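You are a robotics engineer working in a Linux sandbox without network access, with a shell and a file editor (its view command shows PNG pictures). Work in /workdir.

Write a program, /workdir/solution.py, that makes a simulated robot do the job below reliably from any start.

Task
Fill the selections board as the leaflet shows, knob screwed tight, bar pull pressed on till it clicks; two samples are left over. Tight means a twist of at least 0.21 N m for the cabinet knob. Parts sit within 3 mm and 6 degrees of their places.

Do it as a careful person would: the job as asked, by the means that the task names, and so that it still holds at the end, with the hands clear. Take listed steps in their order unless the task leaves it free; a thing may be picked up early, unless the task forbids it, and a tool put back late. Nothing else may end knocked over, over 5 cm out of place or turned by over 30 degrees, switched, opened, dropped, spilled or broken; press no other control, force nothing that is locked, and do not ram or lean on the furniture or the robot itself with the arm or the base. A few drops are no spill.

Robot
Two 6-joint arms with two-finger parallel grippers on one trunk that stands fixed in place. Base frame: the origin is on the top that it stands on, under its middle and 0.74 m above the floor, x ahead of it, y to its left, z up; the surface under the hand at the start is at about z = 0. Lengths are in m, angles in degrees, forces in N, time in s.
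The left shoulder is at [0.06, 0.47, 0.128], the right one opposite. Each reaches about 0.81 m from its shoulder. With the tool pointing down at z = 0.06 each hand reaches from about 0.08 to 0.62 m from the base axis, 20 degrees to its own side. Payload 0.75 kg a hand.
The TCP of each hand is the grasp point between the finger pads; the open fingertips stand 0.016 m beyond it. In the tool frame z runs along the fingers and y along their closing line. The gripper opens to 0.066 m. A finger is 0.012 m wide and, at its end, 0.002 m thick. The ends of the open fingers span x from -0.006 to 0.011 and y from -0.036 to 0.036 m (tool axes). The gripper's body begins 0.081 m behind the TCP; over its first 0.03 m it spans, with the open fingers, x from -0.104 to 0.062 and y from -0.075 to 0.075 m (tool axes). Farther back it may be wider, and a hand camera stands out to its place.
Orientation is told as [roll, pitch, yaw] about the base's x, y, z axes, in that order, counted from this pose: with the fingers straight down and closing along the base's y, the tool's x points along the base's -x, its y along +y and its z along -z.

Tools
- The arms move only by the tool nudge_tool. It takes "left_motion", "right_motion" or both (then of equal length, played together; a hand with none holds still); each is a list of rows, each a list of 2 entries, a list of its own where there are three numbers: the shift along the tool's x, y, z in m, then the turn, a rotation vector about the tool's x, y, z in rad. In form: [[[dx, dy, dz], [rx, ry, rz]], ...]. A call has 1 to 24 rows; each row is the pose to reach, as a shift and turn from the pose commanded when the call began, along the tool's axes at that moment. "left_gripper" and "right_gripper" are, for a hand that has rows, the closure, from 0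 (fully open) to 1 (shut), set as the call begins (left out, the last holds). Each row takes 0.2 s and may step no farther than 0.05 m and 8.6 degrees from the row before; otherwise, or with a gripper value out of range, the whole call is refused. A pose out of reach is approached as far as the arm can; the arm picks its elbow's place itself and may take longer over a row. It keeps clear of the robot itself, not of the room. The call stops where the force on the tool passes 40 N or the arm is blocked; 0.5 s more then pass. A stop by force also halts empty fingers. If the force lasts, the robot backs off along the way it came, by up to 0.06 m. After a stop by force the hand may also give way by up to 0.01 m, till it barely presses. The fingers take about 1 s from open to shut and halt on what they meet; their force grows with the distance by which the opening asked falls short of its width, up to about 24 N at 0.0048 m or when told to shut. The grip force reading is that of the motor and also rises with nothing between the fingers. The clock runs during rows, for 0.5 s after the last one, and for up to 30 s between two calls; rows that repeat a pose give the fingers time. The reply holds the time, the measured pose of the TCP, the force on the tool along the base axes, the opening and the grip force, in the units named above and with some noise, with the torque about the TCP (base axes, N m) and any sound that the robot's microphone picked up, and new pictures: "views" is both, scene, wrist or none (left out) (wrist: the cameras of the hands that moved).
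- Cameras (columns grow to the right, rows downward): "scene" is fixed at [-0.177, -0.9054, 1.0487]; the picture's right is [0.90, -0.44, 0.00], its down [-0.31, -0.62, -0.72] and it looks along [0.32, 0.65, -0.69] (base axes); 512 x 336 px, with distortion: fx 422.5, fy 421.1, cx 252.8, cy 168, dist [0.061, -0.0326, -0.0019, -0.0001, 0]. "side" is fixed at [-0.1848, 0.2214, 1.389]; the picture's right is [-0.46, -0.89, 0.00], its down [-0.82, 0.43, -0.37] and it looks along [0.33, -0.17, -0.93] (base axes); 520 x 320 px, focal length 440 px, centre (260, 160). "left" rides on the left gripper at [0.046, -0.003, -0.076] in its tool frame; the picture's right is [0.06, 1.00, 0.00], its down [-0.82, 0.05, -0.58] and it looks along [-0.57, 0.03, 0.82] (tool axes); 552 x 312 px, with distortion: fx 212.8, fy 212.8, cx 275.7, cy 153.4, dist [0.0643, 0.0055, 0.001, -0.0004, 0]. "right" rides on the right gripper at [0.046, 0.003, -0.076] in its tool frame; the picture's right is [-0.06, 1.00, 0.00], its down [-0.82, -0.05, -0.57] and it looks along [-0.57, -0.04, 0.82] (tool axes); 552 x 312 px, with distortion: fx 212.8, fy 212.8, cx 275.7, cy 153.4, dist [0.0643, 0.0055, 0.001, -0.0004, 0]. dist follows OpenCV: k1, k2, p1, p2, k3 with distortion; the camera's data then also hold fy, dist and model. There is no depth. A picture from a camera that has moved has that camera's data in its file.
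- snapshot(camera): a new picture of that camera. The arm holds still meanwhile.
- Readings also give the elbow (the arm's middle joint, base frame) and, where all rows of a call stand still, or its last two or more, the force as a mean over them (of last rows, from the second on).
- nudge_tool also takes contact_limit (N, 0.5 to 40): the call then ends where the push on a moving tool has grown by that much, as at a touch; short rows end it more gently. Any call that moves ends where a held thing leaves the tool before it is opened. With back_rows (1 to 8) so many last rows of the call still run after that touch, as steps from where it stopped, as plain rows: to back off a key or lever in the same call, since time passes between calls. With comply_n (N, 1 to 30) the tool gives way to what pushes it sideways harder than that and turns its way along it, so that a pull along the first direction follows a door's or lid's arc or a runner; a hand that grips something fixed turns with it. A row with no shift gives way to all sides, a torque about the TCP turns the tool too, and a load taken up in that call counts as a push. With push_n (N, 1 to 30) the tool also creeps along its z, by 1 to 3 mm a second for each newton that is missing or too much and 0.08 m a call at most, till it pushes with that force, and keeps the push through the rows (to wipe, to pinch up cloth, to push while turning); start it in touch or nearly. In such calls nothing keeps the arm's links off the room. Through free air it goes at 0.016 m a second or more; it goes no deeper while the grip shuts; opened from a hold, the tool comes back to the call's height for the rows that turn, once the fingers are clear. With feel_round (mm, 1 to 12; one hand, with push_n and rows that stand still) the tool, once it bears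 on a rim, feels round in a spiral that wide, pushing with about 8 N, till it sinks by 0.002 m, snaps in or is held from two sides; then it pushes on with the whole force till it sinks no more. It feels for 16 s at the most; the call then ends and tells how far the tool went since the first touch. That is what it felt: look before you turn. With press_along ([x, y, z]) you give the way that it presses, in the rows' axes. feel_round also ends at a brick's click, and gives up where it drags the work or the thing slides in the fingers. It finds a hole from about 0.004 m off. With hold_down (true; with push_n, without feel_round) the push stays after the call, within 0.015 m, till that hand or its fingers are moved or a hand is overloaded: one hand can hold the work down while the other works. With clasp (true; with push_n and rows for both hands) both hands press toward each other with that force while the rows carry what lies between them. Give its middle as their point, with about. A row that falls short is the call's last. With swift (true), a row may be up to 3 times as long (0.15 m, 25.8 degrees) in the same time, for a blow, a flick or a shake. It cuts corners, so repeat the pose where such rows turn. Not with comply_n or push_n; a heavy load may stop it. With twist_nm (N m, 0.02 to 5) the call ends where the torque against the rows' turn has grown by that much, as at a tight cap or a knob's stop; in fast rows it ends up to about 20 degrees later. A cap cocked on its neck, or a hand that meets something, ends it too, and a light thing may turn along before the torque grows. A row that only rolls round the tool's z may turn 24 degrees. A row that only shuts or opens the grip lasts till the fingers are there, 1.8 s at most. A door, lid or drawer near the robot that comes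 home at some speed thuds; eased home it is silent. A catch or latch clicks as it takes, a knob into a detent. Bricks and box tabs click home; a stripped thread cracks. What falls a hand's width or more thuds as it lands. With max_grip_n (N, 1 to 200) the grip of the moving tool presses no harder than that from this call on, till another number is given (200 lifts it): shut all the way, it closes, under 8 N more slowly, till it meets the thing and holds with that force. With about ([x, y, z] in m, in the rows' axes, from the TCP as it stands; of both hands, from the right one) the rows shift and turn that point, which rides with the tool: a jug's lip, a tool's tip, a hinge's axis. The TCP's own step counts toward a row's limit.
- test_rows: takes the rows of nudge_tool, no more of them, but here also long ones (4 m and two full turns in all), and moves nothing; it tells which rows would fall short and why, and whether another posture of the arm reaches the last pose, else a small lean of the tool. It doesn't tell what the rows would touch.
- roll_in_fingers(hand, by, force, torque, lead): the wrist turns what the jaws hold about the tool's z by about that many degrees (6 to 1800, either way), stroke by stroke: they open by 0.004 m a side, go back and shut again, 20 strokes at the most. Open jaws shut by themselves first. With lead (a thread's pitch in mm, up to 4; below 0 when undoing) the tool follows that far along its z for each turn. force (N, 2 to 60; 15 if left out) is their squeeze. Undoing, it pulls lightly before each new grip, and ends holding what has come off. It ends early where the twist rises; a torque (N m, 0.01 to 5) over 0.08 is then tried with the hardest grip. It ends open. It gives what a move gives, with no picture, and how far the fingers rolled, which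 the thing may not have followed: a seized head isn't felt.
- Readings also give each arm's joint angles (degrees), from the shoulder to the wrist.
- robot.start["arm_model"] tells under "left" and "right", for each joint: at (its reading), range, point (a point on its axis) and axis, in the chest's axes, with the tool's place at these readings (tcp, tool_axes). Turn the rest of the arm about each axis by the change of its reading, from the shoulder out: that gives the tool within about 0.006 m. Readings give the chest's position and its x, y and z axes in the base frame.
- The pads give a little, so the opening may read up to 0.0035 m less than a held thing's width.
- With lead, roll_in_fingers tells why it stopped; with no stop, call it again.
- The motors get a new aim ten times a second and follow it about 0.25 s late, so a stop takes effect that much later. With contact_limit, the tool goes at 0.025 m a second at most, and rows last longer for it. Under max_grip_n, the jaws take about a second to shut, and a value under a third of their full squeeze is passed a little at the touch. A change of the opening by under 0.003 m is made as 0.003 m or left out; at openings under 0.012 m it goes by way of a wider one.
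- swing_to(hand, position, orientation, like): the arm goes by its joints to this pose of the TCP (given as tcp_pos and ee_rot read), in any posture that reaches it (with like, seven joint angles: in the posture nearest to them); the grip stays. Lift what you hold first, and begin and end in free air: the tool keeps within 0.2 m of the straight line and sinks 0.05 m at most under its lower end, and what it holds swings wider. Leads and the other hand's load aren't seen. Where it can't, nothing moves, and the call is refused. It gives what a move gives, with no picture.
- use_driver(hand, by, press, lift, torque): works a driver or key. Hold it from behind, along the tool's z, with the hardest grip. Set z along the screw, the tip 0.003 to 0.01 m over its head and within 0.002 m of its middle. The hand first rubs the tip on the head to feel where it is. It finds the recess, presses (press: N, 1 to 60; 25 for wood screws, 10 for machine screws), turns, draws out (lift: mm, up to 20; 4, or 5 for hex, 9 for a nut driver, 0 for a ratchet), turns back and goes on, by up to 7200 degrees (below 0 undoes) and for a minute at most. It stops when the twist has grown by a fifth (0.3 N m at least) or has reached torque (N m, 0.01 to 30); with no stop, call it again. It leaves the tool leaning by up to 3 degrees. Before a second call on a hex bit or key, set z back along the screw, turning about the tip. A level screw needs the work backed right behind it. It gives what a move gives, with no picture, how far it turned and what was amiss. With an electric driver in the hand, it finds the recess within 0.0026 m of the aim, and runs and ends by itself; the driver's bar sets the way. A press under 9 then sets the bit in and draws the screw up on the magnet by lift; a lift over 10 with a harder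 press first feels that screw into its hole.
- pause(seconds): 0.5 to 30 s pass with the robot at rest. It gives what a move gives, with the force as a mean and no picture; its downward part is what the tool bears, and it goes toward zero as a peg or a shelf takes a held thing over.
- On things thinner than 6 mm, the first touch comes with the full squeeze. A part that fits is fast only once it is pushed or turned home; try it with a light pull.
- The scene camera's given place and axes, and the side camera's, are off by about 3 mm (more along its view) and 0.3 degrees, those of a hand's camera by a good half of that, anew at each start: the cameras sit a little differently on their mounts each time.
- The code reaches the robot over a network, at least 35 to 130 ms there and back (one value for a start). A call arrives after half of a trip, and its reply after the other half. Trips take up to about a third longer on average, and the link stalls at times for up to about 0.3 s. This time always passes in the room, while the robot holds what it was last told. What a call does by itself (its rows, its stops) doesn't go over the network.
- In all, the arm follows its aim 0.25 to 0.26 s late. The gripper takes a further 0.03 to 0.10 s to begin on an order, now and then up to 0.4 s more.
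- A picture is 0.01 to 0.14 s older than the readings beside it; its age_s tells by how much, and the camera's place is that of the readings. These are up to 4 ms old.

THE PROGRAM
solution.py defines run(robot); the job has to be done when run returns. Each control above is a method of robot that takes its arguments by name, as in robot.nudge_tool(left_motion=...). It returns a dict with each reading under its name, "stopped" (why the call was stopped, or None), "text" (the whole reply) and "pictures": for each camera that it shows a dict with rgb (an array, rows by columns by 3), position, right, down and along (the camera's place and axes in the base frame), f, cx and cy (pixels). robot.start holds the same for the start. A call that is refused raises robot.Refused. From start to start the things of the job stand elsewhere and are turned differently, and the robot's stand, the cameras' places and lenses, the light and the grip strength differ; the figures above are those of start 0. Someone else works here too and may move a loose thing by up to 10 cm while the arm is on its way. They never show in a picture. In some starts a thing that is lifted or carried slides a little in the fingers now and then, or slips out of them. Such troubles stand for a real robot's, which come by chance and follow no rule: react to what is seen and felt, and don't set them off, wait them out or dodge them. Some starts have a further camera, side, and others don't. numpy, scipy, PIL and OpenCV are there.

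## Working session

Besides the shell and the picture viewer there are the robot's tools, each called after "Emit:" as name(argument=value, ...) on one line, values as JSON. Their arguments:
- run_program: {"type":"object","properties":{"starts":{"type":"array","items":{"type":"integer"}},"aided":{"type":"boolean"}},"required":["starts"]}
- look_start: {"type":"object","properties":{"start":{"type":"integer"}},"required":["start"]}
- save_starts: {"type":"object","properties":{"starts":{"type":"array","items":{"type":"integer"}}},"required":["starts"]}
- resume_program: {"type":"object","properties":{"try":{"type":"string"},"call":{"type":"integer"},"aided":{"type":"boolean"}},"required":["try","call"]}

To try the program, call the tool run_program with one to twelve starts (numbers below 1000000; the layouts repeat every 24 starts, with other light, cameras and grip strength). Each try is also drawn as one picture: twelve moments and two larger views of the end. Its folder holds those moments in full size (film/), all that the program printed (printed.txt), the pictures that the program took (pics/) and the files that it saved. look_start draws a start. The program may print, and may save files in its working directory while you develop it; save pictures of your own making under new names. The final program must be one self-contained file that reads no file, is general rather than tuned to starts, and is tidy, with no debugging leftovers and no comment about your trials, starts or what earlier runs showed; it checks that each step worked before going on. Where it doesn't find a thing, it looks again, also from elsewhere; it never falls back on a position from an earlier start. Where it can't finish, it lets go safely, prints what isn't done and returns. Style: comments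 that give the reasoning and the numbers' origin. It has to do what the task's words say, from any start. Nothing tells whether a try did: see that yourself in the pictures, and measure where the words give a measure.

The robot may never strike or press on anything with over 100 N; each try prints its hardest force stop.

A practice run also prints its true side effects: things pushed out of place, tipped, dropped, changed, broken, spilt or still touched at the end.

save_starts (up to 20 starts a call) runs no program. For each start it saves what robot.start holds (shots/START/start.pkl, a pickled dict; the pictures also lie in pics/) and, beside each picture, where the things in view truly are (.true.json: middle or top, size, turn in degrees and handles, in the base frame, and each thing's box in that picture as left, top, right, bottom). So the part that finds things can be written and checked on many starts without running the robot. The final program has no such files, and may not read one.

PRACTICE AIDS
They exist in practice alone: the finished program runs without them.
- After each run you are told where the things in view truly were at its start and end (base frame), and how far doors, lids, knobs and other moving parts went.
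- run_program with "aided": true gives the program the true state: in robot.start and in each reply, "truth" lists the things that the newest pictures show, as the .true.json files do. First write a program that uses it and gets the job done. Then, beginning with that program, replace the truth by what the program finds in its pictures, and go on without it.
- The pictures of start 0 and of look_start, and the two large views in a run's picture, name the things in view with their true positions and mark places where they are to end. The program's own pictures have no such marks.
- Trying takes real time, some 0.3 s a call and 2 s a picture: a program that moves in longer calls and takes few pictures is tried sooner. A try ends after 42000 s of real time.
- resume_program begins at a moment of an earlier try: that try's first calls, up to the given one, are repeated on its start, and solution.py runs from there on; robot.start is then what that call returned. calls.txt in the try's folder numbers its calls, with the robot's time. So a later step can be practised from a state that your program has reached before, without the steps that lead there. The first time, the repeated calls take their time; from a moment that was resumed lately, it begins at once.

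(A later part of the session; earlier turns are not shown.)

```bash
cd /workdir && ls && ls src dev && wc -l src/* && cat dev/mk.sh dev/final.sh
```

```text
__pycache__
dev
pics
runs
shots
solution.py
src
start0
tmp
dev:
ba.py
ba2.py
brd.py
cam.py
chk.py
common.py
debug.py
dsum.sh
e1.py
e2.py
e3.py
e4.py
e5.py
em.py
final.sh
kin.py
layouts.py
lib0.py
lib1.py
load.py
mid.sh
mk.sh
mont.py
res.sh
seat.py
show.py
sum.sh
trk.py
x0.py
x1.py
x2.py
x3.py

src:
10_geometry.py
20_camera.py
25_fingers.py
30_board.py
40_parts.py
45_search.py
48_scene.py
50_hand.py
60_plan.py
70_job.py
   153 src/10_geometry.py
   148 src/20_camera.py
    54 src/25_fingers.py
   146 src/30_board.py
   322 src/40_parts.py
   188 src/45_search.py
   133 src/48_scene.py
   301 src/50_hand.py
   326 src/60_plan.py
   579 src/70_job.py
  2350 total
#!/bin/bash
cd /workdir; cat src/[0-8]*.py dev/debug.py "$@" > solution.py; python3 -m py_compile solution.py
#!/bin/bash
cd /workdir; cat src/[0-8]*.py | grep -v '#D$' > solution.py; python3 -m py_compile solution.py
```

```bash
cd /workdir && cat src/70_job.py
```

```text
# --------------------------------------------------------------------------------------
# The job
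# --------------------------------------------------------------------------------------
ORDER = [*RECESSES, "backplate", "knob", "pull"]  # as the leaflet numbers its steps

# The height at which a part meets its recess, stud or pins, and how far below that it counts as
# in: about half of what it sinks by a light push. The knob sinks 4 mm, then its thread holds it up.
ENTRY = {"backplate": (STUD_TOP, 10 * MM), "knob": (STUD_TOP, 1.6 * MM), "pull": (PIN_TOP, 4 * MM),
         **dict.fromkeys(RECESSES, (BOARD_TOP, 2.5 * MM))}

# Poses of the left tool, mirrored for the right one, as x, y, z in the base frame, yaw and lean.
PARK = (0.34, 0.42, 0.25, 0, 0)
FIRST_LOOKS = [(0.22, 0.10, 0.24, -25, 0), (0.20, 0.04, 0.28, -10, 0), (0.26, 0.20, 0.28, -60, 0)]
SURVEY = [(0.30, 0.42, 0.28, 60, 0), (0.44, 0.33, 0.28, 0, 15), (0.40, 0.20, 0.28, -35, 20),
          (0.36, 0.33, 0.28, 0, 5), (0.26, 0.30, 0.28, 0, 0), (0.17, 0.26, 0.28, 0, -5),
          (0.12, 0.23, 0.28, 0, -20), (0.14, 0.24, 0.28, -90, 10), (0.24, 0.24, 0.28, -165, 0)]

# Looks at the board that set the joints' errors apart: the point looked at in mm, the tool's
# yaw, lean and roll, and the camera's distance.
BOARD_LOOKS = [((-20, 40), -70, 15, 0, 0.26), ((-40, 30), -30, 5, 12, 0.22), ((-50, 60), 10, 15, 0, 0.22),
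               ((0, 80), -110, 5, -10, 0.22), ((-40, 60), -70, 25, 15, 0.19),
               ((-40, 90), -45, -5, -12, 0.19), ((20, 60), -90, 0, 10, 0.2)]

STROKE = 276 * DEG  # of the wrist on the knob: three calls of 23 slow rows

# Where to try a part, in mm along the tool's x and y, while it won't go in. The recesses leave
# 0.4 mm a side, and a part's place in the fingers is least certain along x.
OFFSETS = [(0, 0), (0, 0), (0.7, 0), (-0.7, 0), (0, 0.7), (0, -0.7), (1.4, 0), (-1.4, 0)]


def station(hand, x, y, z, yaw, lean):
    return hand.base() @ pose([x, hand.outward * y, z], tool_axes(hand.outward * yaw * DEG, lean * DEG))


def looking(hand, at, yaw, lean, roll, distance):
    """The tool's pose that has a point of the board in the picture's upper part, above the fingers."""
    axes = turn(2, hand.outward * yaw * DEG) @ turn(0, hand.outward * roll * DEG) @ tool_axes(0, lean * DEG)
    eye = apply(hand.mount(), distance * unit(np.array([[0, -0.46, 1]])))[0]
    return pose([at[0] * MM, hand.outward * at[1] * MM, BOARD_TOP] - axes @ eye, axes)


def level_spread(shift, angle):
    """How far off a look at the board may be that has slid by this much, but still lies level."""
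    return np.array([shift, shift, 0.7 * MM, 0.15 * DEG, 0.15 * DEG, angle])


def add_sighting(hand, view, shift, angle):
    """Refine a hand's errors on a picture of the board, taken from about where it thinks."""
    mount, share = fit_fingers(view, hand.camera_read, hand.width)
    if share > 0.6:
        hand.finger_shifts.append((mount - hand.camera_read)[:3, 3])
    camera, information, share = fit_board(view, view.pose, np.repeat([shift, angle], 3),
                                           view.pose[:3, 3] + 0.1 * view.pose[:3, 2])
    if share > 0.6:
        hand.sightings.append((view.joints, camera, information))
        hand.calibrate()
    return share > 0.6


def calibrate(hand):
    """Find the board, and from several looks at it the errors of this arm and its camera."""
    for first in FIRST_LOOKS:
        hand.forget()
        hand.move(hand.arc(station(hand, *first)))
        views = [hand.look()]
        hand.base_guess = inverse(locate_board(views[0], pose()))
        views[0].pose = hand.base_guess @ views[0].pose
        if not add_sighting(hand, views[0], 12 * MM, 2.5 * DEG):
            continue
        for look in BOARD_LOOKS:
            goal = looking(hand, *look)
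            if hand.reaches(goal) > 4 * DEG:
                hand.move(hand.arc(goal))
                views.append(hand.look())
                doubt = 3 if len(hand.sightings) < 4 else 1
                add_sighting(hand, views[-1], doubt * 2 * MM, doubt * 0.5 * DEG)
        log('calibrated', hand.side, hand.calibrate(), hand.base()[:3, 3] * 1000)  #D
        if (hand.calibrate() < 2).sum() >= 5:  # residuals in units of their expected size
            for view in views:
                view.pose = hand.tool_at(view.joints) @ hand.mount()
            hand.table = table_colour(views)
            return
    raise Trouble(f"the {hand.side} hand's camera does not find the board")


class Job:
    def __init__(self, robot):
        self.hands = [Hand(robot, side) for side in ("left", "right")]
        self.scene = self.planner = None
        self.surveys = 0
        self.done = []

    def prepare(self):
        for hand in self.hands[::-1]:
            hand.move(hand.arc(station(hand, *PARK)))
        for hand in self.hands:
            calibrate(hand)
            hand.move(hand.arc(station(hand, *PARK)))
        self.scene = Scene(self.hands)
        self.planner = Planner(self.scene, self.hands)
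        self.survey()

    # ---- getting about ----
    def travel(self, hand, goal, must=False):
        path = self.planner.route(hand, goal) or must and self.planner.route(hand, goal, must=True)
        if not path:
            raise Trouble(f"the {hand.side} arm finds no clear way")
        hand.move(path)

    def park(self, hand):
        if np.linalg.norm(difference(station(hand, *PARK), hand.aim)) > 0.01:
            self.travel(hand, station(hand, *PARK), True)

    def make_way(self, hand):
        for other in self.hands:
            if other is not hand:
                self.park(other)

    def possible(self, hold):
        """Whether the hand can get to a hold, and to the poses round it that an approach may aim at."""
        self.make_way(hold.hand)
        around = [shifted(hold.tool, [x, y, -3 * MM]) for x, y in rectangle(7 * MM, 7 * MM)]
        return self.planner.route(hold.hand, above(hold.tool, way=hold.way), around) is not None

    def withdraw(self, hand, opening):
        """Open, and draw back along the fingers."""
        hand.open(opening)
        hand.lift(-hand.aim[:3, 2])
        if hand.adrift:
            hand.regain()

    # ---- looking ----
    def survey(self, sought=None):
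        """Look over the whole table with both hands, each time from slightly different places."""
        views = []
        vary = np.array([15 * MM, 15 * MM, 0, 20, 0]) * np.sin(self.surveys * np.array([2, 4, 0, 2, 0]))
        self.surveys += 1
        for hand in self.hands:
            self.make_way(hand)
            hand.open()
            for look in SURVEY:
                path = self.planner.route(hand, station(hand, *(look + vary)))
                if path is None: log('survey skips', hand.side, look)  #D
                if path is not None:
                    hand.move(path)
                    views.append(hand.look())
        self.scene.read_survey(views, sought)
        log_survey(self.scene)  #D

    def seek(self, part):
        """Find a part that may have fallen: first on the table, then its attitude from close by."""
        self.survey(part)
        if part.pose is None:
            return
        at = part.middle(part.pose)
        # An arm works best about 0.4 m from its shoulder.
        for hand in sorted(self.hands, key=lambda hand: abs(np.linalg.norm(at - hand.shoulder) - 0.4)):
            views = []
            for tool in self.planner.outlooks(hand, at):
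                self.make_way(hand)
                path = self.planner.route(hand, tool)
                if path is not None:
                    hand.move(path)
                    views.append(hand.look())
                    self.scene.hide_leaflet(views[-1])
            if len(views) > 1:
                found, score = fit_fallen(part, views)
                for d in DATA[-len(views):]: d['fits'] = [(part.name, found)]; d['near'] = part.pose  #D
                log('inspected', part.name, hand.side, len(views), mmd(difference(found, part.pose)), round(score, 2))  #D
                part.pose = found if score > 1.2 * FOUND else None
                return

    def find_board(self):
        """Find the board from above, in case it has been moved by more than a close look can follow."""
        for hand in self.hands:
            self.make_way(hand)
            for look in FIRST_LOOKS:
                path = self.planner.route(hand, station(hand, *look))
                if path is None:
                    continue
                hand.move(path)
                view = hand.look()
                for guess in (self.scene.board, locate_board(view, hand.base())):
                    camera, _, share = fit_board(view, inverse(guess) @ view.pose,
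                                                 level_spread(12 * MM, 3 * DEG), np.zeros(3),
                                                 self.scene.seated())
                    log('find board', mmd(difference(view.pose @ inverse(camera), self.scene.board)), share)  #D
                    if share > 0.6:
                        self.scene.board = view.pose @ inverse(camera)
                        return
        raise Trouble("the board is not to be seen")

    def sight_loose(self, hand, part, reach):
        """Find a part anew near where it was. Returns the tool's pose at the picture."""
        view = hand.look()
        found, score = fit_resting(part, [view], part.pose, reach)
        log('loose', part.name, mmd(difference(found, part.pose)), round(score, 2), fit=(part.name, found))  #D
        if score < 0.7 * FOUND:  # one close look has shade and fingers in it; bare table gives under 0.4
            raise Trouble(f"the {part.name} is not where it was")
        part.pose = found
        return view.tool

    def sight_held(self, hand, view):
        """Measure how the part sits in the fingers. The pads leave it free only in their plane."""
        part, expected = hand.held, view.tool @ hand.first_grip
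        pads = view.tool @ pose(PAD - 4 * MM * UP)
        spread = np.array([2 * MM, 0.5 * MM, 2 * MM, 0.5 * DEG, 3 * DEG, 0.7 * DEG])
        # Over its backplate the knob's outline is brass on brass, but its bevels show well.
        creases = part.name == "knob"
        last = match_edges(part, [view], expected, pads, spread, view.tool @ hand.grip, creases=creases)
        # A wider search finds a part that has slid. Shadows can mislead it, so it has to do better.
        slid = search_edges(part, [view], last[0], pads, spread * [1.25, 0, 1.5, 0, 1.3, 0])
        slid = match_edges(part, [view], expected, pads, spread, slid, creases=creases)
        merits = [edge_and_colour_scores(part, [view], T, T[None])[0] for T in (last[0], slid[0])]
        hand.grip = inverse(view.tool) @ (slid[0] if merits[1] > merits[0] + 0.02 else last[0])
        log('  held', mmd(difference(hand.grip, hand.first_grip)), np.array(merits), np.array([last[1], slid[1]]), fit=(part.name, view.tool @ hand.grip))  #D
        if max(last[1], slid[1]) > 0.8:
            return
        # With so much of its outline unexplained, it may have tipped right over between the pads.
        for angle in (-30 * DEG, 30 * DEG):
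            tipped = search_edges(part, [view], stepped(expected, pads, [0, 0, 0, 0, angle, 0]), pads,
                                  spread * [1.5, 0, 1.5, 0, 2.7, 0])
            tipped, share = match_edges(part, [view], tipped, pads, spread)
            if (share > 0.9 and np.linalg.norm(difference(tipped, expected)[3:]) > 18 * DEG
                    and edge_and_colour_scores(part, [view], tipped, tipped[None])[0] > max(merits)):
                hand.grip = inverse(view.tool) @ tipped
                raise Trouble(f"the {part.name} has tipped in the fingers")

    def sight_board(self, view, part, at, fresh):
        """Measure the board's pose near a part's seat, past that part at its pose at.

        The board is loose, and an arm's errors differ from place to place."""
        board = self.scene.board
        if fresh:
            board = flat_pose(*board[:2, 3], 0, yaw_of(board))
        blockers = self.scene.seated() + [(part.body, inverse(board) @ at)]
        for doubt in (4, 12) if fresh else (1, 4, 12):
            camera, _, share = fit_board(view, inverse(board) @ view.pose,
                                         level_spread(doubt * MM, doubt / 4 * DEG),
                                         self.scene.seat(part)[:3, 3], blockers)
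            log('  board', doubt, mmd(difference(view.pose @ inverse(camera) @ self.scene.seat(part), self.scene.seat(part))), round(share, 2))  #D
            if share > 0.5:
                self.scene.board = view.pose @ inverse(camera)
                return
        raise Trouble("the board does not show as expected")

    def sight_seated(self, hand, part, height=0.0):
        """Whether a part that the hand has just left is at its seat, or this high over it.

        One look cannot tell a part that is high from one that is near, so it takes two."""
        scene, seat = self.scene, above(self.scene.seat(part), height)
        views, start = [], hand.aim
        for step in np.array([[0, 0, 0], [70, 0, -15], [25, 60, -15], [25, -60, -15]]) * MM:
            if views:
                path = self.planner.route(hand, start @ pose(step))
                if path is None:
                    continue
                hand.move(path)
            view = hand.look()
            self.sight_board(view, part, scene.board @ seat, True)
            view.pose = inverse(scene.board) @ view.pose
            views.append(view)
            log('  at', fit=(part.name, scene.board @ seat)); DATA[-1]['in_board'] = view.pose  #D
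            if len(views) == 2:
                break
        sunk = BOARD_TOP - RECESS_FLOOR if part.name in RECESSES else 1 * MM
        spread = np.array([1.5 * MM, 1.5 * MM, 3 * MM, 4 * DEG, 4 * DEG, DEG * (part.period > 0)])
        fits = []
        for guess in (seat, match_colour(part, views, above(seat, 2 * MM), seat, spread)[0]):
            found, share = match_edges(part, views, guess, guess, spread, sunk=sunk)
            fits.append((share + colour_scores(part, views, found, found[None])[0], found))
            log('  fit', mmd(difference(found, seat)), round(share, 2), round(fits[-1][0], 2))  #D
        score, found = max(fits, key=lambda fit: fit[0])
        rise, aside = part.off(found, seat)
        log('seated', part.name, mmd(difference(found, seat)), round(score, 2), 'rise', round(rise * 1000, 1), truth(part.name), fit=(part.name, scene.board @ found))  #D
        if score < FOUND:
            part.seated = False
            raise Trouble(f"the {part.name} has not stayed at its place")
        part.pose = scene.board @ found
        # A part that has caught on a recess's rim is 6 mm high there.
        return rise < 3.5 * MM and aside < 2.5 * MM

    # ---- handling ----
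    def take(self, part, hold):
        """Pick a part up. Tells False if it lies so differently that the plan no longer holds."""
        hand, grasp = hold.hand, hold.grasp
        part.pose = hold.pose
        hand.open(hold.opening)
        self.travel(hand, above(hold.tool, way=hold.way))
        # First with the fingertips 6 mm over the part, which somebody may have moved meanwhile.
        hover = (apply(part.pose, part.body.corners)[:, 2].max() + 6 * MM
                 - apply(hold.tool, finger_points(hold.opening))[:, 2].min())
        descent = Descent(hand, hold.way)
        descent.rehearse(above(hold.tool, hover + 4 * MM, hold.way))
        self.sight_loose(hand, part, 7 * MM)
        change = difference(part.pose, hold.pose)
        if np.linalg.norm(change[:2]) > 8 * MM or np.linalg.norm(change[3:]) > 8 * DEG:
            hand.lift(hold.way)
            return False
        descent.rehearse(above(part.pose @ grasp.tool, hover, hold.way), 1.5 * MM, 3)
        for _ in range(4):
            descent.rehearse(part.pose @ grasp.tool)
            tool = self.sight_loose(hand, part, 1.5 * MM)
            miss = difference(inverse(tool) @ part.pose, inverse(grasp.tool))
            if np.linalg.norm(miss[:3]) < 1.8 * MM:
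                break
        log('take', part.name, hand.side, mmd(miss), descent.count)  #D
        if np.linalg.norm(miss[:3]) > 4 * MM:
            raise Trouble(f"the fingers do not get down round the {part.name}")
        hand.shut()
        if not -4 * MM < hand.width - part.width < 1.5 * MM:
            raise Trouble(f"the fingers have not got hold of the {part.name}")
        # Shutting has centred and squared the part between the pads.
        hand.grip = hand.first_grip = moved(inverse(grasp.tool), miss * [1, 0, 1, 0, 1, 0])
        hand.held, hand.source = part, hold
        hand.source.pose = part.pose
        log('way out', self.planner.way_out(hand) * 1000)  #D
        hand.lift(hold.way, self.planner.way_out(hand))
        return True

    def put(self, hold):
        """Set the held part down on the table."""
        hand, part = hold.hand, hold.hand.held
        # A part that has slid or tipped is set on its lowest corner, from where it settles by itself.
        goal = hold.pose @ inverse(hand.first_grip)
        goal = above(goal, part.lowest(hold.pose) - part.lowest(goal @ hand.grip))
        self.travel(hand, above(goal, way=hold.way))
        descent = Descent(hand, hold.way)
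        descent.rehearse(above(goal, 12 * MM, hold.way), MM, 3)
        descent.to(above(goal, -3 * MM))  # far from the board, heights are known to about 3 mm
        part.pose = hold.pose
        log('put', part.name, mmd(difference(hand.tool @ hand.grip, hold.pose)))  #D
        self.withdraw(hand, hold.opening)

    def set_in(self, hold):
        """Bring the held part into its recess, or onto its stud or pins, and let it go.

        Returns how high over its seat it was left."""
        hand, part, scene = hold.hand, hold.hand.held, self.scene
        seat = pose(scene.seat(part)[:3, 3], (inverse(scene.board) @ hold.pose)[:3, :3])
        entry, depth = ENTRY[part.name][0] - seat[2, 3], ENTRY[part.name][1]
        # With the backplate any lower, the fingertips would touch the door.
        lowest = 3 * MM if part.name == "backplate" else -2 * MM

        def goal(height, offset=(0, 0)):
            return scene.board @ above(seat, height) @ inverse(hand.grip) @ pose([*offset, 0])

        def height():
            return (inverse(scene.board) @ hand.tool @ hand.grip)[2, 3] - seat[2, 3]

        def measure(fresh):
            view = hand.look()
            self.sight_held(hand, view)
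            self.sight_board(view, part, view.tool @ hand.grip, fresh)
            return view.tool

        self.travel(hand, goal(entry + 25 * MM))
        measure(True)
        descent = Descent(hand)
        descent.rehearse(goal(entry + 8 * MM))
        for offset in np.array(OFFSETS) * MM:
            # Rehearse to 3 mm over the entry until the part arrives true, then go on down.
            for _ in range(4):
                descent.to(goal(entry + 3 * MM, offset))
                tool = measure(False)
                descent.learn(tool)
                miss = difference(tool @ hand.grip, goal(entry + 3 * MM, offset) @ hand.grip)
                log(' hover', mmd(miss))  #D
                if (np.hypot(*miss[:2]) < 0.5 * MM and abs(miss[2]) < MM
                        and (abs(miss[5]) < 0.3 * DEG or not part.period)):
                    break
            unloaded, aim = hand.force[2], goal(entry - 2 * MM, offset)
            descent.to(aim)
            log('landed', mmd(difference(hand.tool @ hand.grip, goal(entry) @ hand.grip)), hand.force, unloaded)  #D
            for _ in range(16):
                if hand.force[2] > unloaded + 8 or height() < lowest or hand.push(aim, 2 * MM):
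                    break
            log('pushed', part.name, mmd(difference(hand.tool @ hand.grip, goal(entry) @ hand.grip)), hand.force, hand.heard)  #D
            view = hand.look()
            self.sight_held(hand, view)  # a part that has caught may have slid up in the fingers
            log_true(self, hand, view, part, scene.board @ above(seat, entry))  #D
            rise, aside = part.off(hand.tool @ hand.grip, scene.board @ seat)
            log('  rise', round((rise - entry) * 1000, 1), round(aside * 1000, 1))  #D
            if rise < entry - depth and aside < 3 * MM:
                if part.name == "knob":
                    for _ in range(3):
                        hand.roll(FIRST_TURN / 3, 8 * DEG)
                left = max(height(), 0)
                part.pose = scene.board @ above(seat, left)
                self.withdraw(hand, hold.opening)
                return left
            # A fast lift swerves, and would drag the board if the part is in after all.
            for _ in range(12):
                if height() > entry + 2 * MM or hand.push(aim, -3 * MM):
                    break
            if hand.adrift:
                hand.regain()
        raise Trouble(f"the {part.name} does not go into its place")

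    def bring(self, part):
        """Take a part to its seat, by way of the table where it needs a new grip."""
        for _ in range(6):
            if part.pose is None:
                raise Trouble(f"the {part.name} is not to be seen")
            taking, giving, final = self.planner.next_move(part, self.possible)
            hand, upset = taking.hand, part.upset
            log('plan', part.name, taking.hand.side, round(taking.cost, 1), 'lean', lean_of(taking.tool), lean_of(giving.tool), 'open', mmd([taking.opening, giving.opening]), final, taking.hand.joints_for(np.array([taking.tool, giving.tool])).ravel() // DEG)  #D
            if not self.take(part, taking):
                continue
            if not final:
                self.put(giving)
                if upset:
                    self.seek(part)
                continue
            self.sight_held(hand, hand.look())
            hand.heard = ""
            height = self.set_in(giving)
            # The knob and the pull stay high until they are made fast.
            if self.sight_seated(hand, part, height * (part.name in ("knob", "pull"))):
                part.seated = True
                return
        raise Trouble(f"the {part.name} is no nearer to its place")

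    # ---- making fast ----
    def hover_over(self, part, hold, descent, height):
        """Bring a hand to this height over its hold on a seated part, and move the hold with the board."""
        hand, board = hold.hand, self.scene.board
        self.make_way(hand)
        hand.open(hold.opening)
        self.travel(hand, above(hold.tool, height + 20 * MM))
        self.sight_board(hand.look(), part, board @ self.scene.seat(part), True)
        hold.tool = self.scene.board @ inverse(board) @ hold.tool
        descent.rehearse(above(hold.tool, height), 0.7 * MM, 3)

    def press(self, part):
        """Press on a seated part's middle with the shut fingers till it snaps."""
        # The fingertips lie across the pull's bar, so that they cannot slip off it.
        hold = self.planner.best_at_seat(part, [Grasp([0, 0, part.height / MM], tool_axes(90 * DEG))])
        hand, hold.opening, descent = hold.hand, 0.0, Descent(hold.hand)
        self.hover_over(part, hold, descent, 14 * MM)
        descent.to(above(hold.tool, 4 * MM))
        hand.heard, start = "", hand.aim
        for _ in range(30):
            # The arm yields about 1 mm for each newton. A push fit takes up to 25 N, and friction
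            # adds to the reading; at that force only the steering goes on.
            stopped = hand.push(hold.tool, 2 * MM * (hand.force[2] < 33))
            log(' press', mmd(difference(hand.tool, hold.tool)), hand.force, hand.heard)  #D
            if stopped or "snap" in hand.heard:
                break
        hand.move(hand.line(start, 5 * MM) + hand.line(above(start), 10 * MM, start))
        if hand.adrift:
            hand.regain()
        hand.open()
        return hand

    def run_down(self, hand, twists):
        """One stroke on the knob. Tells whether it has turned stiff; else its twists are noted.

        A stop comes 0.3 s late, so the stroke is slow, and the grip so light that it slips
        rather than wrench the thread."""
        for _ in range(3):
            stopped = hand.roll(STROKE / 3, 4 * DEG, twist_nm=0.1)
            log(' stroke', stopped, round(hand.twist, 3), hand.width, hand.force, truth('knob'))  #D
            if stopped or hand.twist > np.median(twists) + 0.12:
                return True
            twists.append(hand.twist)
        return False

    def last_turn(self, hand, friction):
        """Turn the knob on in small steps. Tells whether it came up tight."""
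        twists = [0.0]
        for _ in range(60):
            hand.roll(0.7 * DEG, DEG)
            twists.append(hand.twist - friction)
            # About twice the twist asked for, since a knob holds a fifth less than it was done up
            # with. It takes two readings, as a single one can be 0.1 N m too high.
            if min(twists[-2:]) > 0.4:
                break
        log(' twists', friction, np.array(twists))  #D
        # A weak grip slips before that mark. This is still well over the 0.21 N m asked for.
        return np.minimum(twists[1:], twists[:-1]).max() > 0.27

    def screw_tight(self, knob):
        hold = self.planner.best_at_seat(knob, grasps(knob))
        hand, descent = hold.hand, Descent(hold.hand)
        hold.tool = hold.tool @ flat_pose(0, 0, 0, -STROKE / 2 - hand.wound(hold.tool))
        stiff, twists = False, [0.06]  # about what the wrist's own friction reads as
        for _ in range(20):  # it has about 5 mm to go, at 1 mm a turn
            self.hover_over(knob, hold, descent, 28 * MM)
            descent.rehearse(above(hold.tool, 2.5 * MM), MM, 3)
            log(' regrip', mmd(difference(hand.tool, hold.tool)))  #D
            hand.shut(200 if stiff else 12)
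            if not -4.5 * MM < hand.width - knob.width < 1.5 * MM:
                raise Trouble("the fingers have not got hold of the knob")
            tight = stiff and self.last_turn(hand, max(np.median(twists), 0.06))
            stiff = not stiff and self.run_down(hand, twists)
            log(' after', mmd(difference(hand.tool, hold.tool)), truth('knob'))  #D
            self.withdraw(hand, hold.opening)
            if tight:
                return hand
        raise Trouble("the knob turns without coming tight")

    def make_fast(self, part):
        if part.name == "knob":
            if not self.sight_seated(self.screw_tight(part), part):
                raise Trouble("the knob is tight but not down on its backplate")
        elif part.name == "pull" and not any("snap" in hand.heard for hand in self.hands):
            hand = self.press(part)
            if "snap" not in hand.heard:
                raise Trouble("the pull has not clicked")
            if not self.sight_seated(hand, part):
                raise Trouble("the pull has clicked but does not sit right")

    # ---- the whole ----
    def let_go(self):
        """Put back whatever is held, and bring both hands clear."""
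        for hand in self.hands:
            if hand.held:
                hand.regain()
                try:
                    self.put(hand.source)
                except MISHAPS:
                    self.set_down(hand)
            elif hand.aim[2, 3] < 0.1 or hand.adrift:
                hand.open(hand.width + 12 * MM)
                hand.regain()
                hand.play(hand.line(highest(hand, hand.aim, max(hand.aim[2, 3] + 30 * MM, 70 * MM)), 10 * MM))
        for hand in self.hands:
            self.park(hand)

    def set_down(self, hand):
        """As a last resort, lower what is held till it touches something, and leave it there."""
        while hand.held and (hand.tool @ hand.grip)[2, 3] > 0:
            if hand.play(hand.line(above(hand.aim, -15 * MM), 3 * MM), contact_limit=12):
                break
        self.withdraw(hand, hand.width + 12 * MM)

    def take_stock(self, part):
        """After a trouble, find out anew where things are."""
        self.let_go()
        self.find_board()
        if part.seated:
            hold = self.planner.best_at_seat(part, grasps(part))
            hold.hand.open()
            self.travel(hold.hand, above(hold.tool, 50 * MM))
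            self.sight_seated(hold.hand, part, 2 * MM)
        else:
            self.seek(part)

    def fit(self, part):
        for attempt in range(6):
            try:
                if attempt:
                    self.take_stock(part)
                if not part.seated:
                    self.bring(part)
                self.make_fast(part)
                self.done.append(part.name)
                return
            except MISHAPS as trouble:
                log('TROUBLE', trouble, truth(part.name), '' if isinstance(trouble, Trouble) else traceback.format_exc())  #D
                print(f"{part.name}: {trouble}")
        raise Trouble(f"the {part.name} could not be fitted, and the later steps have to wait for it")


def run(robot):
    job = Job(robot)
    try:
        job.prepare()
        for name in ORDER:
            job.fit(job.scene.parts[name])
    except MISHAPS as trouble:
        print(f"Giving up: {trouble}")
    try:
        job.let_go()
    except MISHAPS as trouble:
        print(f"The hands are not clear: {trouble}")
    left = [name for name in ORDER if name not in job.done]
    print("Not done: " + ", ".join(left) if left else "The board is filled.")
```

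```bash
cd /workdir && cat src/45_search.py src/48_scene.py
```

```text
# --------------------------------------------------------------------------------------
# Finding things in a set of pictures
# --------------------------------------------------------------------------------------
# The leaflet is an A3 sheet that leans back by 27 degrees on a prop. Its frame has the origin
# under the middle of the sheet's lower edge; the body is the whole tent.
LEAFLET_WIDTH, LEAFLET_SLOPE = 0.42, np.array([0.132, 0.0, 0.265])
LEAFLET = Body(stack((rectangle(0.193, LEAFLET_WIDTH) + [0.0965, 0], 0),
                     (rectangle(2 * MM, LEAFLET_WIDTH) + LEAFLET_SLOPE[:2], LEAFLET_SLOPE[2])),
               spacing=10 * MM)

CELL = 3 * MM
PLAN = np.stack(np.meshgrid(np.arange(-0.42, 0.44, CELL), np.arange(-0.68, 0.68, CELL),
                            indexing="ij"), axis=-1)


def paint_hull(plan, points, value):
    cells = np.round((points[:, :2] - PLAN[0, 0])[:, ::-1] / CELL).astype(np.int32)
    cv2.fillConvexPoly(plan, cv2.convexHull(cells), float(value))


def locate_leaflet(views):
    """The leaflet's pose, from where white paper meets the table, and how well that shows."""
    slope, across = unit(LEAFLET_SLOPE), np.linspace(-0.2, 0.2, 30)
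    rising = np.linspace(0.01, 0.2, 14)
    border = np.vstack([np.c_[0 * across, across, 0 * across]]
                       + [rising[:, None] * slope + [0, side * LEAFLET_WIDTH / 2, 0] for side in (-1, 1)])
    inward = np.repeat([slope, [0, 1, 0], [0, -1, 0]], [30, 14, 14], axis=0)
    guess = flat_pose(0.19, 0, 0, 0)  # only the middle of the search, which spans the whole table

    def score(steps, number):
        poses = moved(guess, steps @ np.eye(6)[[0, 1, 5]])
        depth = max(3 * MM, 20 * MM * 0.6**number)
        sums, counts = np.zeros((2, len(steps), len(border)))
        for view in views:
            inner, outer = (view.project(apply(poses, border + k * depth * inward)) for k in (1, -1))
            clear = view.clear(inner) & view.clear(outer)
            for paper in ("marble", "ash"):  # in the light, and in shade
                sums += (view.chance(paper, inner) - view.chance(paper, outer)) * clear
            counts += clear
        return (sums / (counts + 0.5)).mean(axis=1)

    step = evolve(score, np.array([0.06, 0.1, 12 * DEG]), 8, 2500, 400)
    return moved(guess, step @ np.eye(6)[[0, 1, 5]]), score(step[None], 8)[0]


def hide(view, body, T):
    """Mask the pixels that a body covers."""
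    local = apply(inverse(view.pose) @ T, body.points)
    uv = view.pixels(local[local[:, 2] > 0.2 * np.linalg.norm(local, axis=1)])
    if len(uv):
        cv2.fillConvexPoly(view.hidden, cv2.convexHull(np.round(uv).astype(np.int32)), 1)


def worth(view, points):
    """How well a view shows these places: near and from above is best."""
    sight = view.pose[:3, 3] - points
    distance = np.linalg.norm(sight, axis=-1)
    return view.clear(view.project(points)) * np.clip(sight[..., 2] / distance, 0, 1) ** 3 / distance


def plan_maps(views, colours, heights):
    """The chance of each colour over the table's plan, at these heights, as all views see it."""
    points = np.dstack([PLAN, np.broadcast_to(heights, PLAN.shape[:2])])
    sums, total = dict.fromkeys(colours, 0.0), 0.3
    for view in views:
        uv, weight = view.project(points), worth(view, points)
        total = total + weight
        for colour in colours:
            sums[colour] = sums[colour] + weight * view.chance(colour, uv)
    return {colour: np.float32(sums[colour] / total) for colour in colours}


def plan_matches(part, rest, chance, free, count):
    """The free places and the yaws at which the part's plan best rings a patch of this chance."""
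    period = part.period if rest[2, 2] > 0.5 else 2 * np.pi
    half = int(part.body.radius / CELL) + 6
    yaws, responses = np.arange(0, max(period, 1e-3) - 1e-6, 12 * DEG), []
    for yaw in yaws:
        inside = np.zeros((2 * half + 1, 2 * half + 1), np.uint8)
        for corners in part.body.pieces:
            cells = apply(flat_pose(0, 0, 0, yaw) @ rest, corners)[:, 1::-1] / CELL + half
            cv2.fillConvexPoly(inside, cv2.convexHull(np.round(cells * 16).astype(np.int32)), 1, shift=4)
        ring = cv2.dilate(inside, cv2.getStructuringElement(cv2.MORPH_ELLIPSE, (9, 9))) - inside
        # The ring counts double, so that the border of a large patch, such as an arm, is no match.
        kernel = np.float32(inside / inside.sum() - 2 * (ring / ring.sum()))
        responses.append(cv2.filter2D(chance, -1, kernel) * free)
    response, which, matches = np.max(responses, axis=0), np.argmax(responses, axis=0), []
    while len(matches) < count and response.max() > 0.1:
        cell = np.unravel_index(response.argmax(), response.shape)
        matches.append((PLAN[cell], yaws[which[cell]]))
        response[np.linalg.norm(PLAN - PLAN[cell], axis=-1) < 35 * MM] = 0
    if period and not part.period:  # a round part that has toppled has too round a plan to show its yaw
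        return [(at, yaw) for at, _ in matches for yaw in yaws[::3]]
    return matches


def hole_shows(part, views, T):
    """From 0 to 1, how clearly the middle of a part's top is darker than its surroundings."""
    rings = [np.c_[regular(across, 12), np.full(12, part.height)] for across in (3 * MM, 17 * MM)]
    contrasts = []
    for view in views:
        uv = view.project(apply(T, np.array(rings)))
        if view.clear(uv).all():
            inner, outer = sample(view.opponents, uv)[..., 0]
            contrasts.append(1 - inner.min() / (np.percentile(outer, 25) + 0.02))
    return np.clip((np.mean(contrasts) - 0.1) / 0.2, 0, 1) if contrasts else 0.5


def fit_resting(part, views, T, reach, tilt=0.0):
    """The pose within about reach of T of a part at rest, and a score from 0 to 2."""
    # One look, which may be along its axis, tells little of the yaw of a round part that has tipped.
    yaw = 6 * DEG if part.period else (15 if len(views) > 1 else 2) * DEG * (abs(T[2, 2]) < 0.5)
    # In a single view, colour alone cannot tell a part that is high from one that is near.
    rise = 1.5 * MM * (len(views) > 1) + 0.02 * tilt
    turns = [tilt, tilt, yaw]
    T, _ = match_colour(part, views, T, pose(part.middle(T)), np.array([reach, reach, rise, *turns]))
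    T, share = match_edges(part, views, T, pose(part.middle(T)), np.array([4 * MM, 4 * MM, 3 * MM, *turns]))
    score = share + colour_scores(part, views, T, T[None])[0]
    if part.name in ("backplate", "knob", "yellow") and T[2, 2] > 0.5:  # alike but for the plate's hole
        score -= 0.6 * abs(hole_shows(part, views, T) - (part.name == "backplate"))
    return T, score


class Patches:
    """The patches of a part's colour round a place in several views, cut out and scaled alike."""

    CELLS = 80

    def __init__(self, part, views, at):
        self.body, self.cuts = part.body, []
        cells = np.stack(np.meshgrid(*[np.arange(self.CELLS)] * 2), axis=-1)
        for view in views:
            depth = (at - view.pose[:3, 3]) @ view.pose[:3, 2]
            across = 2 * (1.3 * part.body.radius + 10 * MM) / depth * view.focal[0]
            corner, pitch = view.project(at) - across / 2, across / self.CELLS
            # Closing fills in the specks of glare.
            patch = cv2.morphologyEx(view.chances[part.colour], cv2.MORPH_CLOSE, np.ones((3, 3), np.uint8))
            shown = np.float32(view.clear(corner + pitch * cells))
            coloured = shown * sample(patch, corner + pitch * cells) / 255
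            self.cuts.append((view, corner, pitch, np.c_[coloured.ravel(), shown.ravel()]))

    def matches(self, poses):
        """For each pose, the share that the part's silhouettes and the patches have in common."""
        common, united = np.zeros((2, len(poses)))
        for view, corner, pitch, cut in self.cuts:
            united += cut[:, 0].sum()
            pieces = [np.int32(16 * (view.project(apply(poses, corners)) - corner) / pitch)
                      for corners in self.body.pieces]
            for k, outlines in enumerate(zip(*pieces)):
                silhouette = np.zeros((self.CELLS, self.CELLS), np.uint8)
                for outline in outlines:
                    cv2.fillConvexPoly(silhouette, cv2.convexHull(outline), 1, shift=4)
                coloured, area = silhouette.ravel() @ cut
                common[k] += coloured
                united[k] += area - coloured
        return common / (united + 1)


def fit_fallen(part, views):
    """The pose, near where it was found, of a part that may lie in any attitude, and a score up to 3."""
    at = part.middle(part.pose)
    patches = Patches(part, views, at)
    axes = Rotation.from_quat(np.random.default_rng(0).normal(size=(2000, 4))).as_matrix()
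    poses = pose(at - axes @ part.body.middle, axes)
    merits, starts = patches.matches(poses), [part.pose]
    for _ in range(10):  # the best attitudes whose axes are over 35 degrees apart
        starts.append(poses[merits.argmax()])
        merits[axes[:, :, 2] @ starts[-1][:3, 2] > np.cos(35 * DEG)] = 0
    usual = np.arccos([T[2, 2] for T in (*part.rests, part.fallen)])
    fits = []
    for T in starts:
        step = evolve(lambda steps, _: 3 * patches.matches(moved(T, steps, at)),
                      np.repeat([6 * MM, 15 * DEG], 3), 8, 200, 120)
        T = part.right_side_up(moved(T, step, at))
        T, share = match_edges(part, views, T, pose(part.middle(T)), np.repeat([3 * MM, 8 * DEG], 3))
        likely = abs(np.arccos(np.clip(T[2, 2], -1, 1)) - usual).min() < 7 * DEG
        fits.append((T, 2 * patches.matches(T[None])[0] + share + 0.1 * likely))
    log('fallen', *[f'{np.degrees(np.arccos(np.clip(T[2, 2], -1, 1))):.0f}:{s:.2f}' for T, s in fits])  #D
    return max(fits, key=lambda fit: fit[1])


def best_views(views, at, count=4):
    """The views that show the surroundings of a place best."""
    ring = at + np.c_[regular(50 * MM, 8), np.zeros(8)]
    worths = np.array([worth(view, ring).mean() for view in views])
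    return [views[k] for k in np.argsort(-worths)[:count] if worths[k] > 0.25 * worths.max()]


# --------------------------------------------------------------------------------------
# The scene: where everything is. Poses are told in the frame that the board had at first.
# --------------------------------------------------------------------------------------
BOARD_SLAB = Body(prism(rectangle(*BOARD_SIZE), BOARD_TOP), spacing=8 * MM)
DOOR = Body(prism(DOOR_RIM, DOOR_TOP), spacing=5 * MM)
STUD_AND_PINS = Body(prism(STUD + regular(6 * MM, 4), STUD_TOP),
                     *(prism(PINS + [x, 0] + regular(6 * MM, 4), PIN_TOP) for x in (-POST, POST)))

# The robot's own fixed pieces: a mast, and a foot and turret per arm. The foot is a low plate,
# but the controller keeps the hand out of the space over it up to the turret.
MAST = Body(prism(regular(0.105, 12), 0.04), prism(regular(0.07, 12), 0.5), spacing=10 * MM)
ARM_FOOT = Body(prism(regular(0.204, 8), 0.09), prism(regular(0.1, 12), 0.17), spacing=10 * MM)

FOUND = 1.0  # the score of fit_resting from which a part counts as seen; a good view gives 1.6


def overlap(one, other):
    """Whether either of two bodies, each given with its pose, has its middle in or at the other."""
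    return any(a.distances(apply(inverse(at_a) @ at_b, b.middle[None]))[0] < 3 * MM
               for (a, at_a), (b, at_b) in ((one, other), (other, one)))


class Scene:
    def __init__(self, hands):
        self.parts = make_parts()
        self.board = pose()
        self.leaflet = None
        # The arms' ideas of the base differ by up to 15 mm; each one's holds best beside its own foot.
        self.robot = [(MAST, hands[0].base())] + [
            (ARM_FOOT, hand.base() @ pose(hand.chain.shoulder * [1, 1, 0])) for hand in hands]
        self.footholds = []  # where things have been seen to stand on the table
        self.inland = np.zeros(PLAN.shape[:2])  # each cell's distance from anything but sure table

    def seat(self, part):
        """Where a part belongs, in the board's own frame."""
        if part.name in RECESSES:
            return pose([*np.array(RECESSES[part.name][0]) * MM, RECESS_FLOOR])
        return pose({"backplate": [*STUD, STUD_FOOT], "knob": [*STUD, STUD_FOOT + 10 * MM],
                     "pull": [*PINS, DOOR_TOP]}[part.name])

    def seated(self):
        """The bodies that are on the board for good, with their poses in its frame."""
        return [(part.body, self.seat(part)) for part in self.parts.values() if part.seated]

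    def board_bodies(self):
        return [(body, self.board @ T) for body, T in
                [(BOARD_SLAB, pose()), (DOOR, pose()), (STUD_AND_PINS, pose())] + self.seated()]

    def obstacles(self, but=None):
        loose = [(part.body, part.pose) for part in self.parts.values()
                 if part.pose is not None and not part.seated and part is not but]
        leaflet = [] if self.leaflet is None else [(LEAFLET, self.leaflet)]
        return self.robot + self.board_bodies() + loose + leaflet

    def plan_heights(self, bodies):
        """The height of the tallest of these bodies over each cell of the plan."""
        heights = np.zeros(PLAN.shape[:2], np.float32)
        pieces = [apply(T, corners) for body, T in bodies for corners in body.pieces]
        for corners in sorted(pieces, key=lambda corners: corners[:, 2].max()):
            paint_hull(heights, corners, corners[:, 2].max())
        return heights

    def hide_leaflet(self, view):
        if self.leaflet is not None:
            hide(view, LEAFLET, self.leaflet)  # it has pictures of the parts on it

    def read_survey(self, views, sought=None):
        """Find the leaflet and all loose parts anew in pictures that cover the table.

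        For the part that is sought a poor match will do, since a closer look is to follow."""
        leaflet, score = locate_leaflet(views)
        if score > 0.3:
            self.leaflet = leaflet
        tall = self.robot + ([] if self.leaflet is None else [(LEAFLET, self.leaflet)])
        for view in views:
            self.hide_leaflet(view)
        support = self.plan_heights([entry for entry in self.board_bodies() if entry[0] is not STUD_AND_PINS])
        loose = [part for part in self.parts.values() if not part.seated]
        chances = plan_maps(views, {part.colour for part in loose} | {"table"}, support + 16 * MM)
        free = self.plan_heights(tall) == 0
        taken = [(body, self.board @ T) for body, T in self.seated()]
        candidates = []
        for part in loose:
            part.pose = None
            for rest in part.rests:
                for at, yaw in plan_matches(part, rest, chances[part.colour], free, 5):
                    candidates += self.tries_at(part, views, flat_pose(*at, 0, yaw) @ rest, support)
        # The best matches go first, and two parts never share a place.
        for score, part, T in sorted(candidates, key=lambda entry: -entry[0]):
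            if (score > FOUND * (0.3 if part is sought else 1) and part.pose is None
                    and not any(overlap((part.body, T), other) for other in taken)):
                part.pose = T
                part.score = score  #D
                taken.append((part.body, T))
        self.candidates = candidates  #D
        self.map_table(chances["table"])

    def map_table(self, chance):
        """The floor can have the table's colour, so the table is sure only between what stands on it."""
        self.footholds += [T[:3, 3] for _, T in self.obstacles()]
        between = np.zeros(PLAN.shape[:2], np.uint8)
        paint_hull(between, np.array(self.footholds), 1)
        known = cv2.dilate(self.plan_heights(self.obstacles()), np.ones((13, 13), np.uint8)) > 0
        table = known | (cv2.blur(chance, (5, 5)) > 0.35)
        self.inland = between * CELL * cv2.distanceTransform(np.uint8(table), cv2.DIST_L2, 5)

    def free_places(self, part):
        """Places on the table with room for a part, well away from its edges, and that room."""
        free = np.uint8(self.plan_heights(self.obstacles(part)) == 0)
        room = np.minimum(CELL * cv2.distanceTransform(free, cv2.DIST_L2, 5), self.inland - 40 * MM)
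        room = room[::8, ::8] - np.linalg.norm(part.body.corners[:, :2], axis=1).max()
        return PLAN[::8, ::8][room > 10 * MM], room[room > 10 * MM]

    def tries_at(self, part, views, T, support):
        """Fits of a part near T: level on the table, and at any height and tilt on the board."""
        middle = part.middle(T)
        near = np.linalg.norm(PLAN - middle[:2], axis=-1) < 20 * MM
        under = support[near]
        starts = [shifted(T, UP * under[abs(under - height) < 6 * MM].max())
                  for height in np.unique(np.round(under, 2))]
        if np.ptp(under) > 10 * MM:  # it may have slid off the step and lean against it
            uphill = unit((under - under.mean()) @ PLAN[near])
            leaning = moved(T, [0, 0, 0, *30 * DEG * np.cross([*uphill, 0], UP)], middle)
            starts += [shifted(leaning, UP * (under.min() - part.lowest(leaning)))]
        tries = []
        for start in starts:
            chosen = best_views(views, part.middle(start))
            found, score = fit_resting(part, chosen, start, 4 * MM, 8 * DEG if under.any() else 0)
            # A wrong shape fits by sinking into the table; a right one is within 2 mm of it.
            tries.append((score - (min(part.lowest(found), 0) / (10 * MM)) ** 2, part, found))
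        return tries
```

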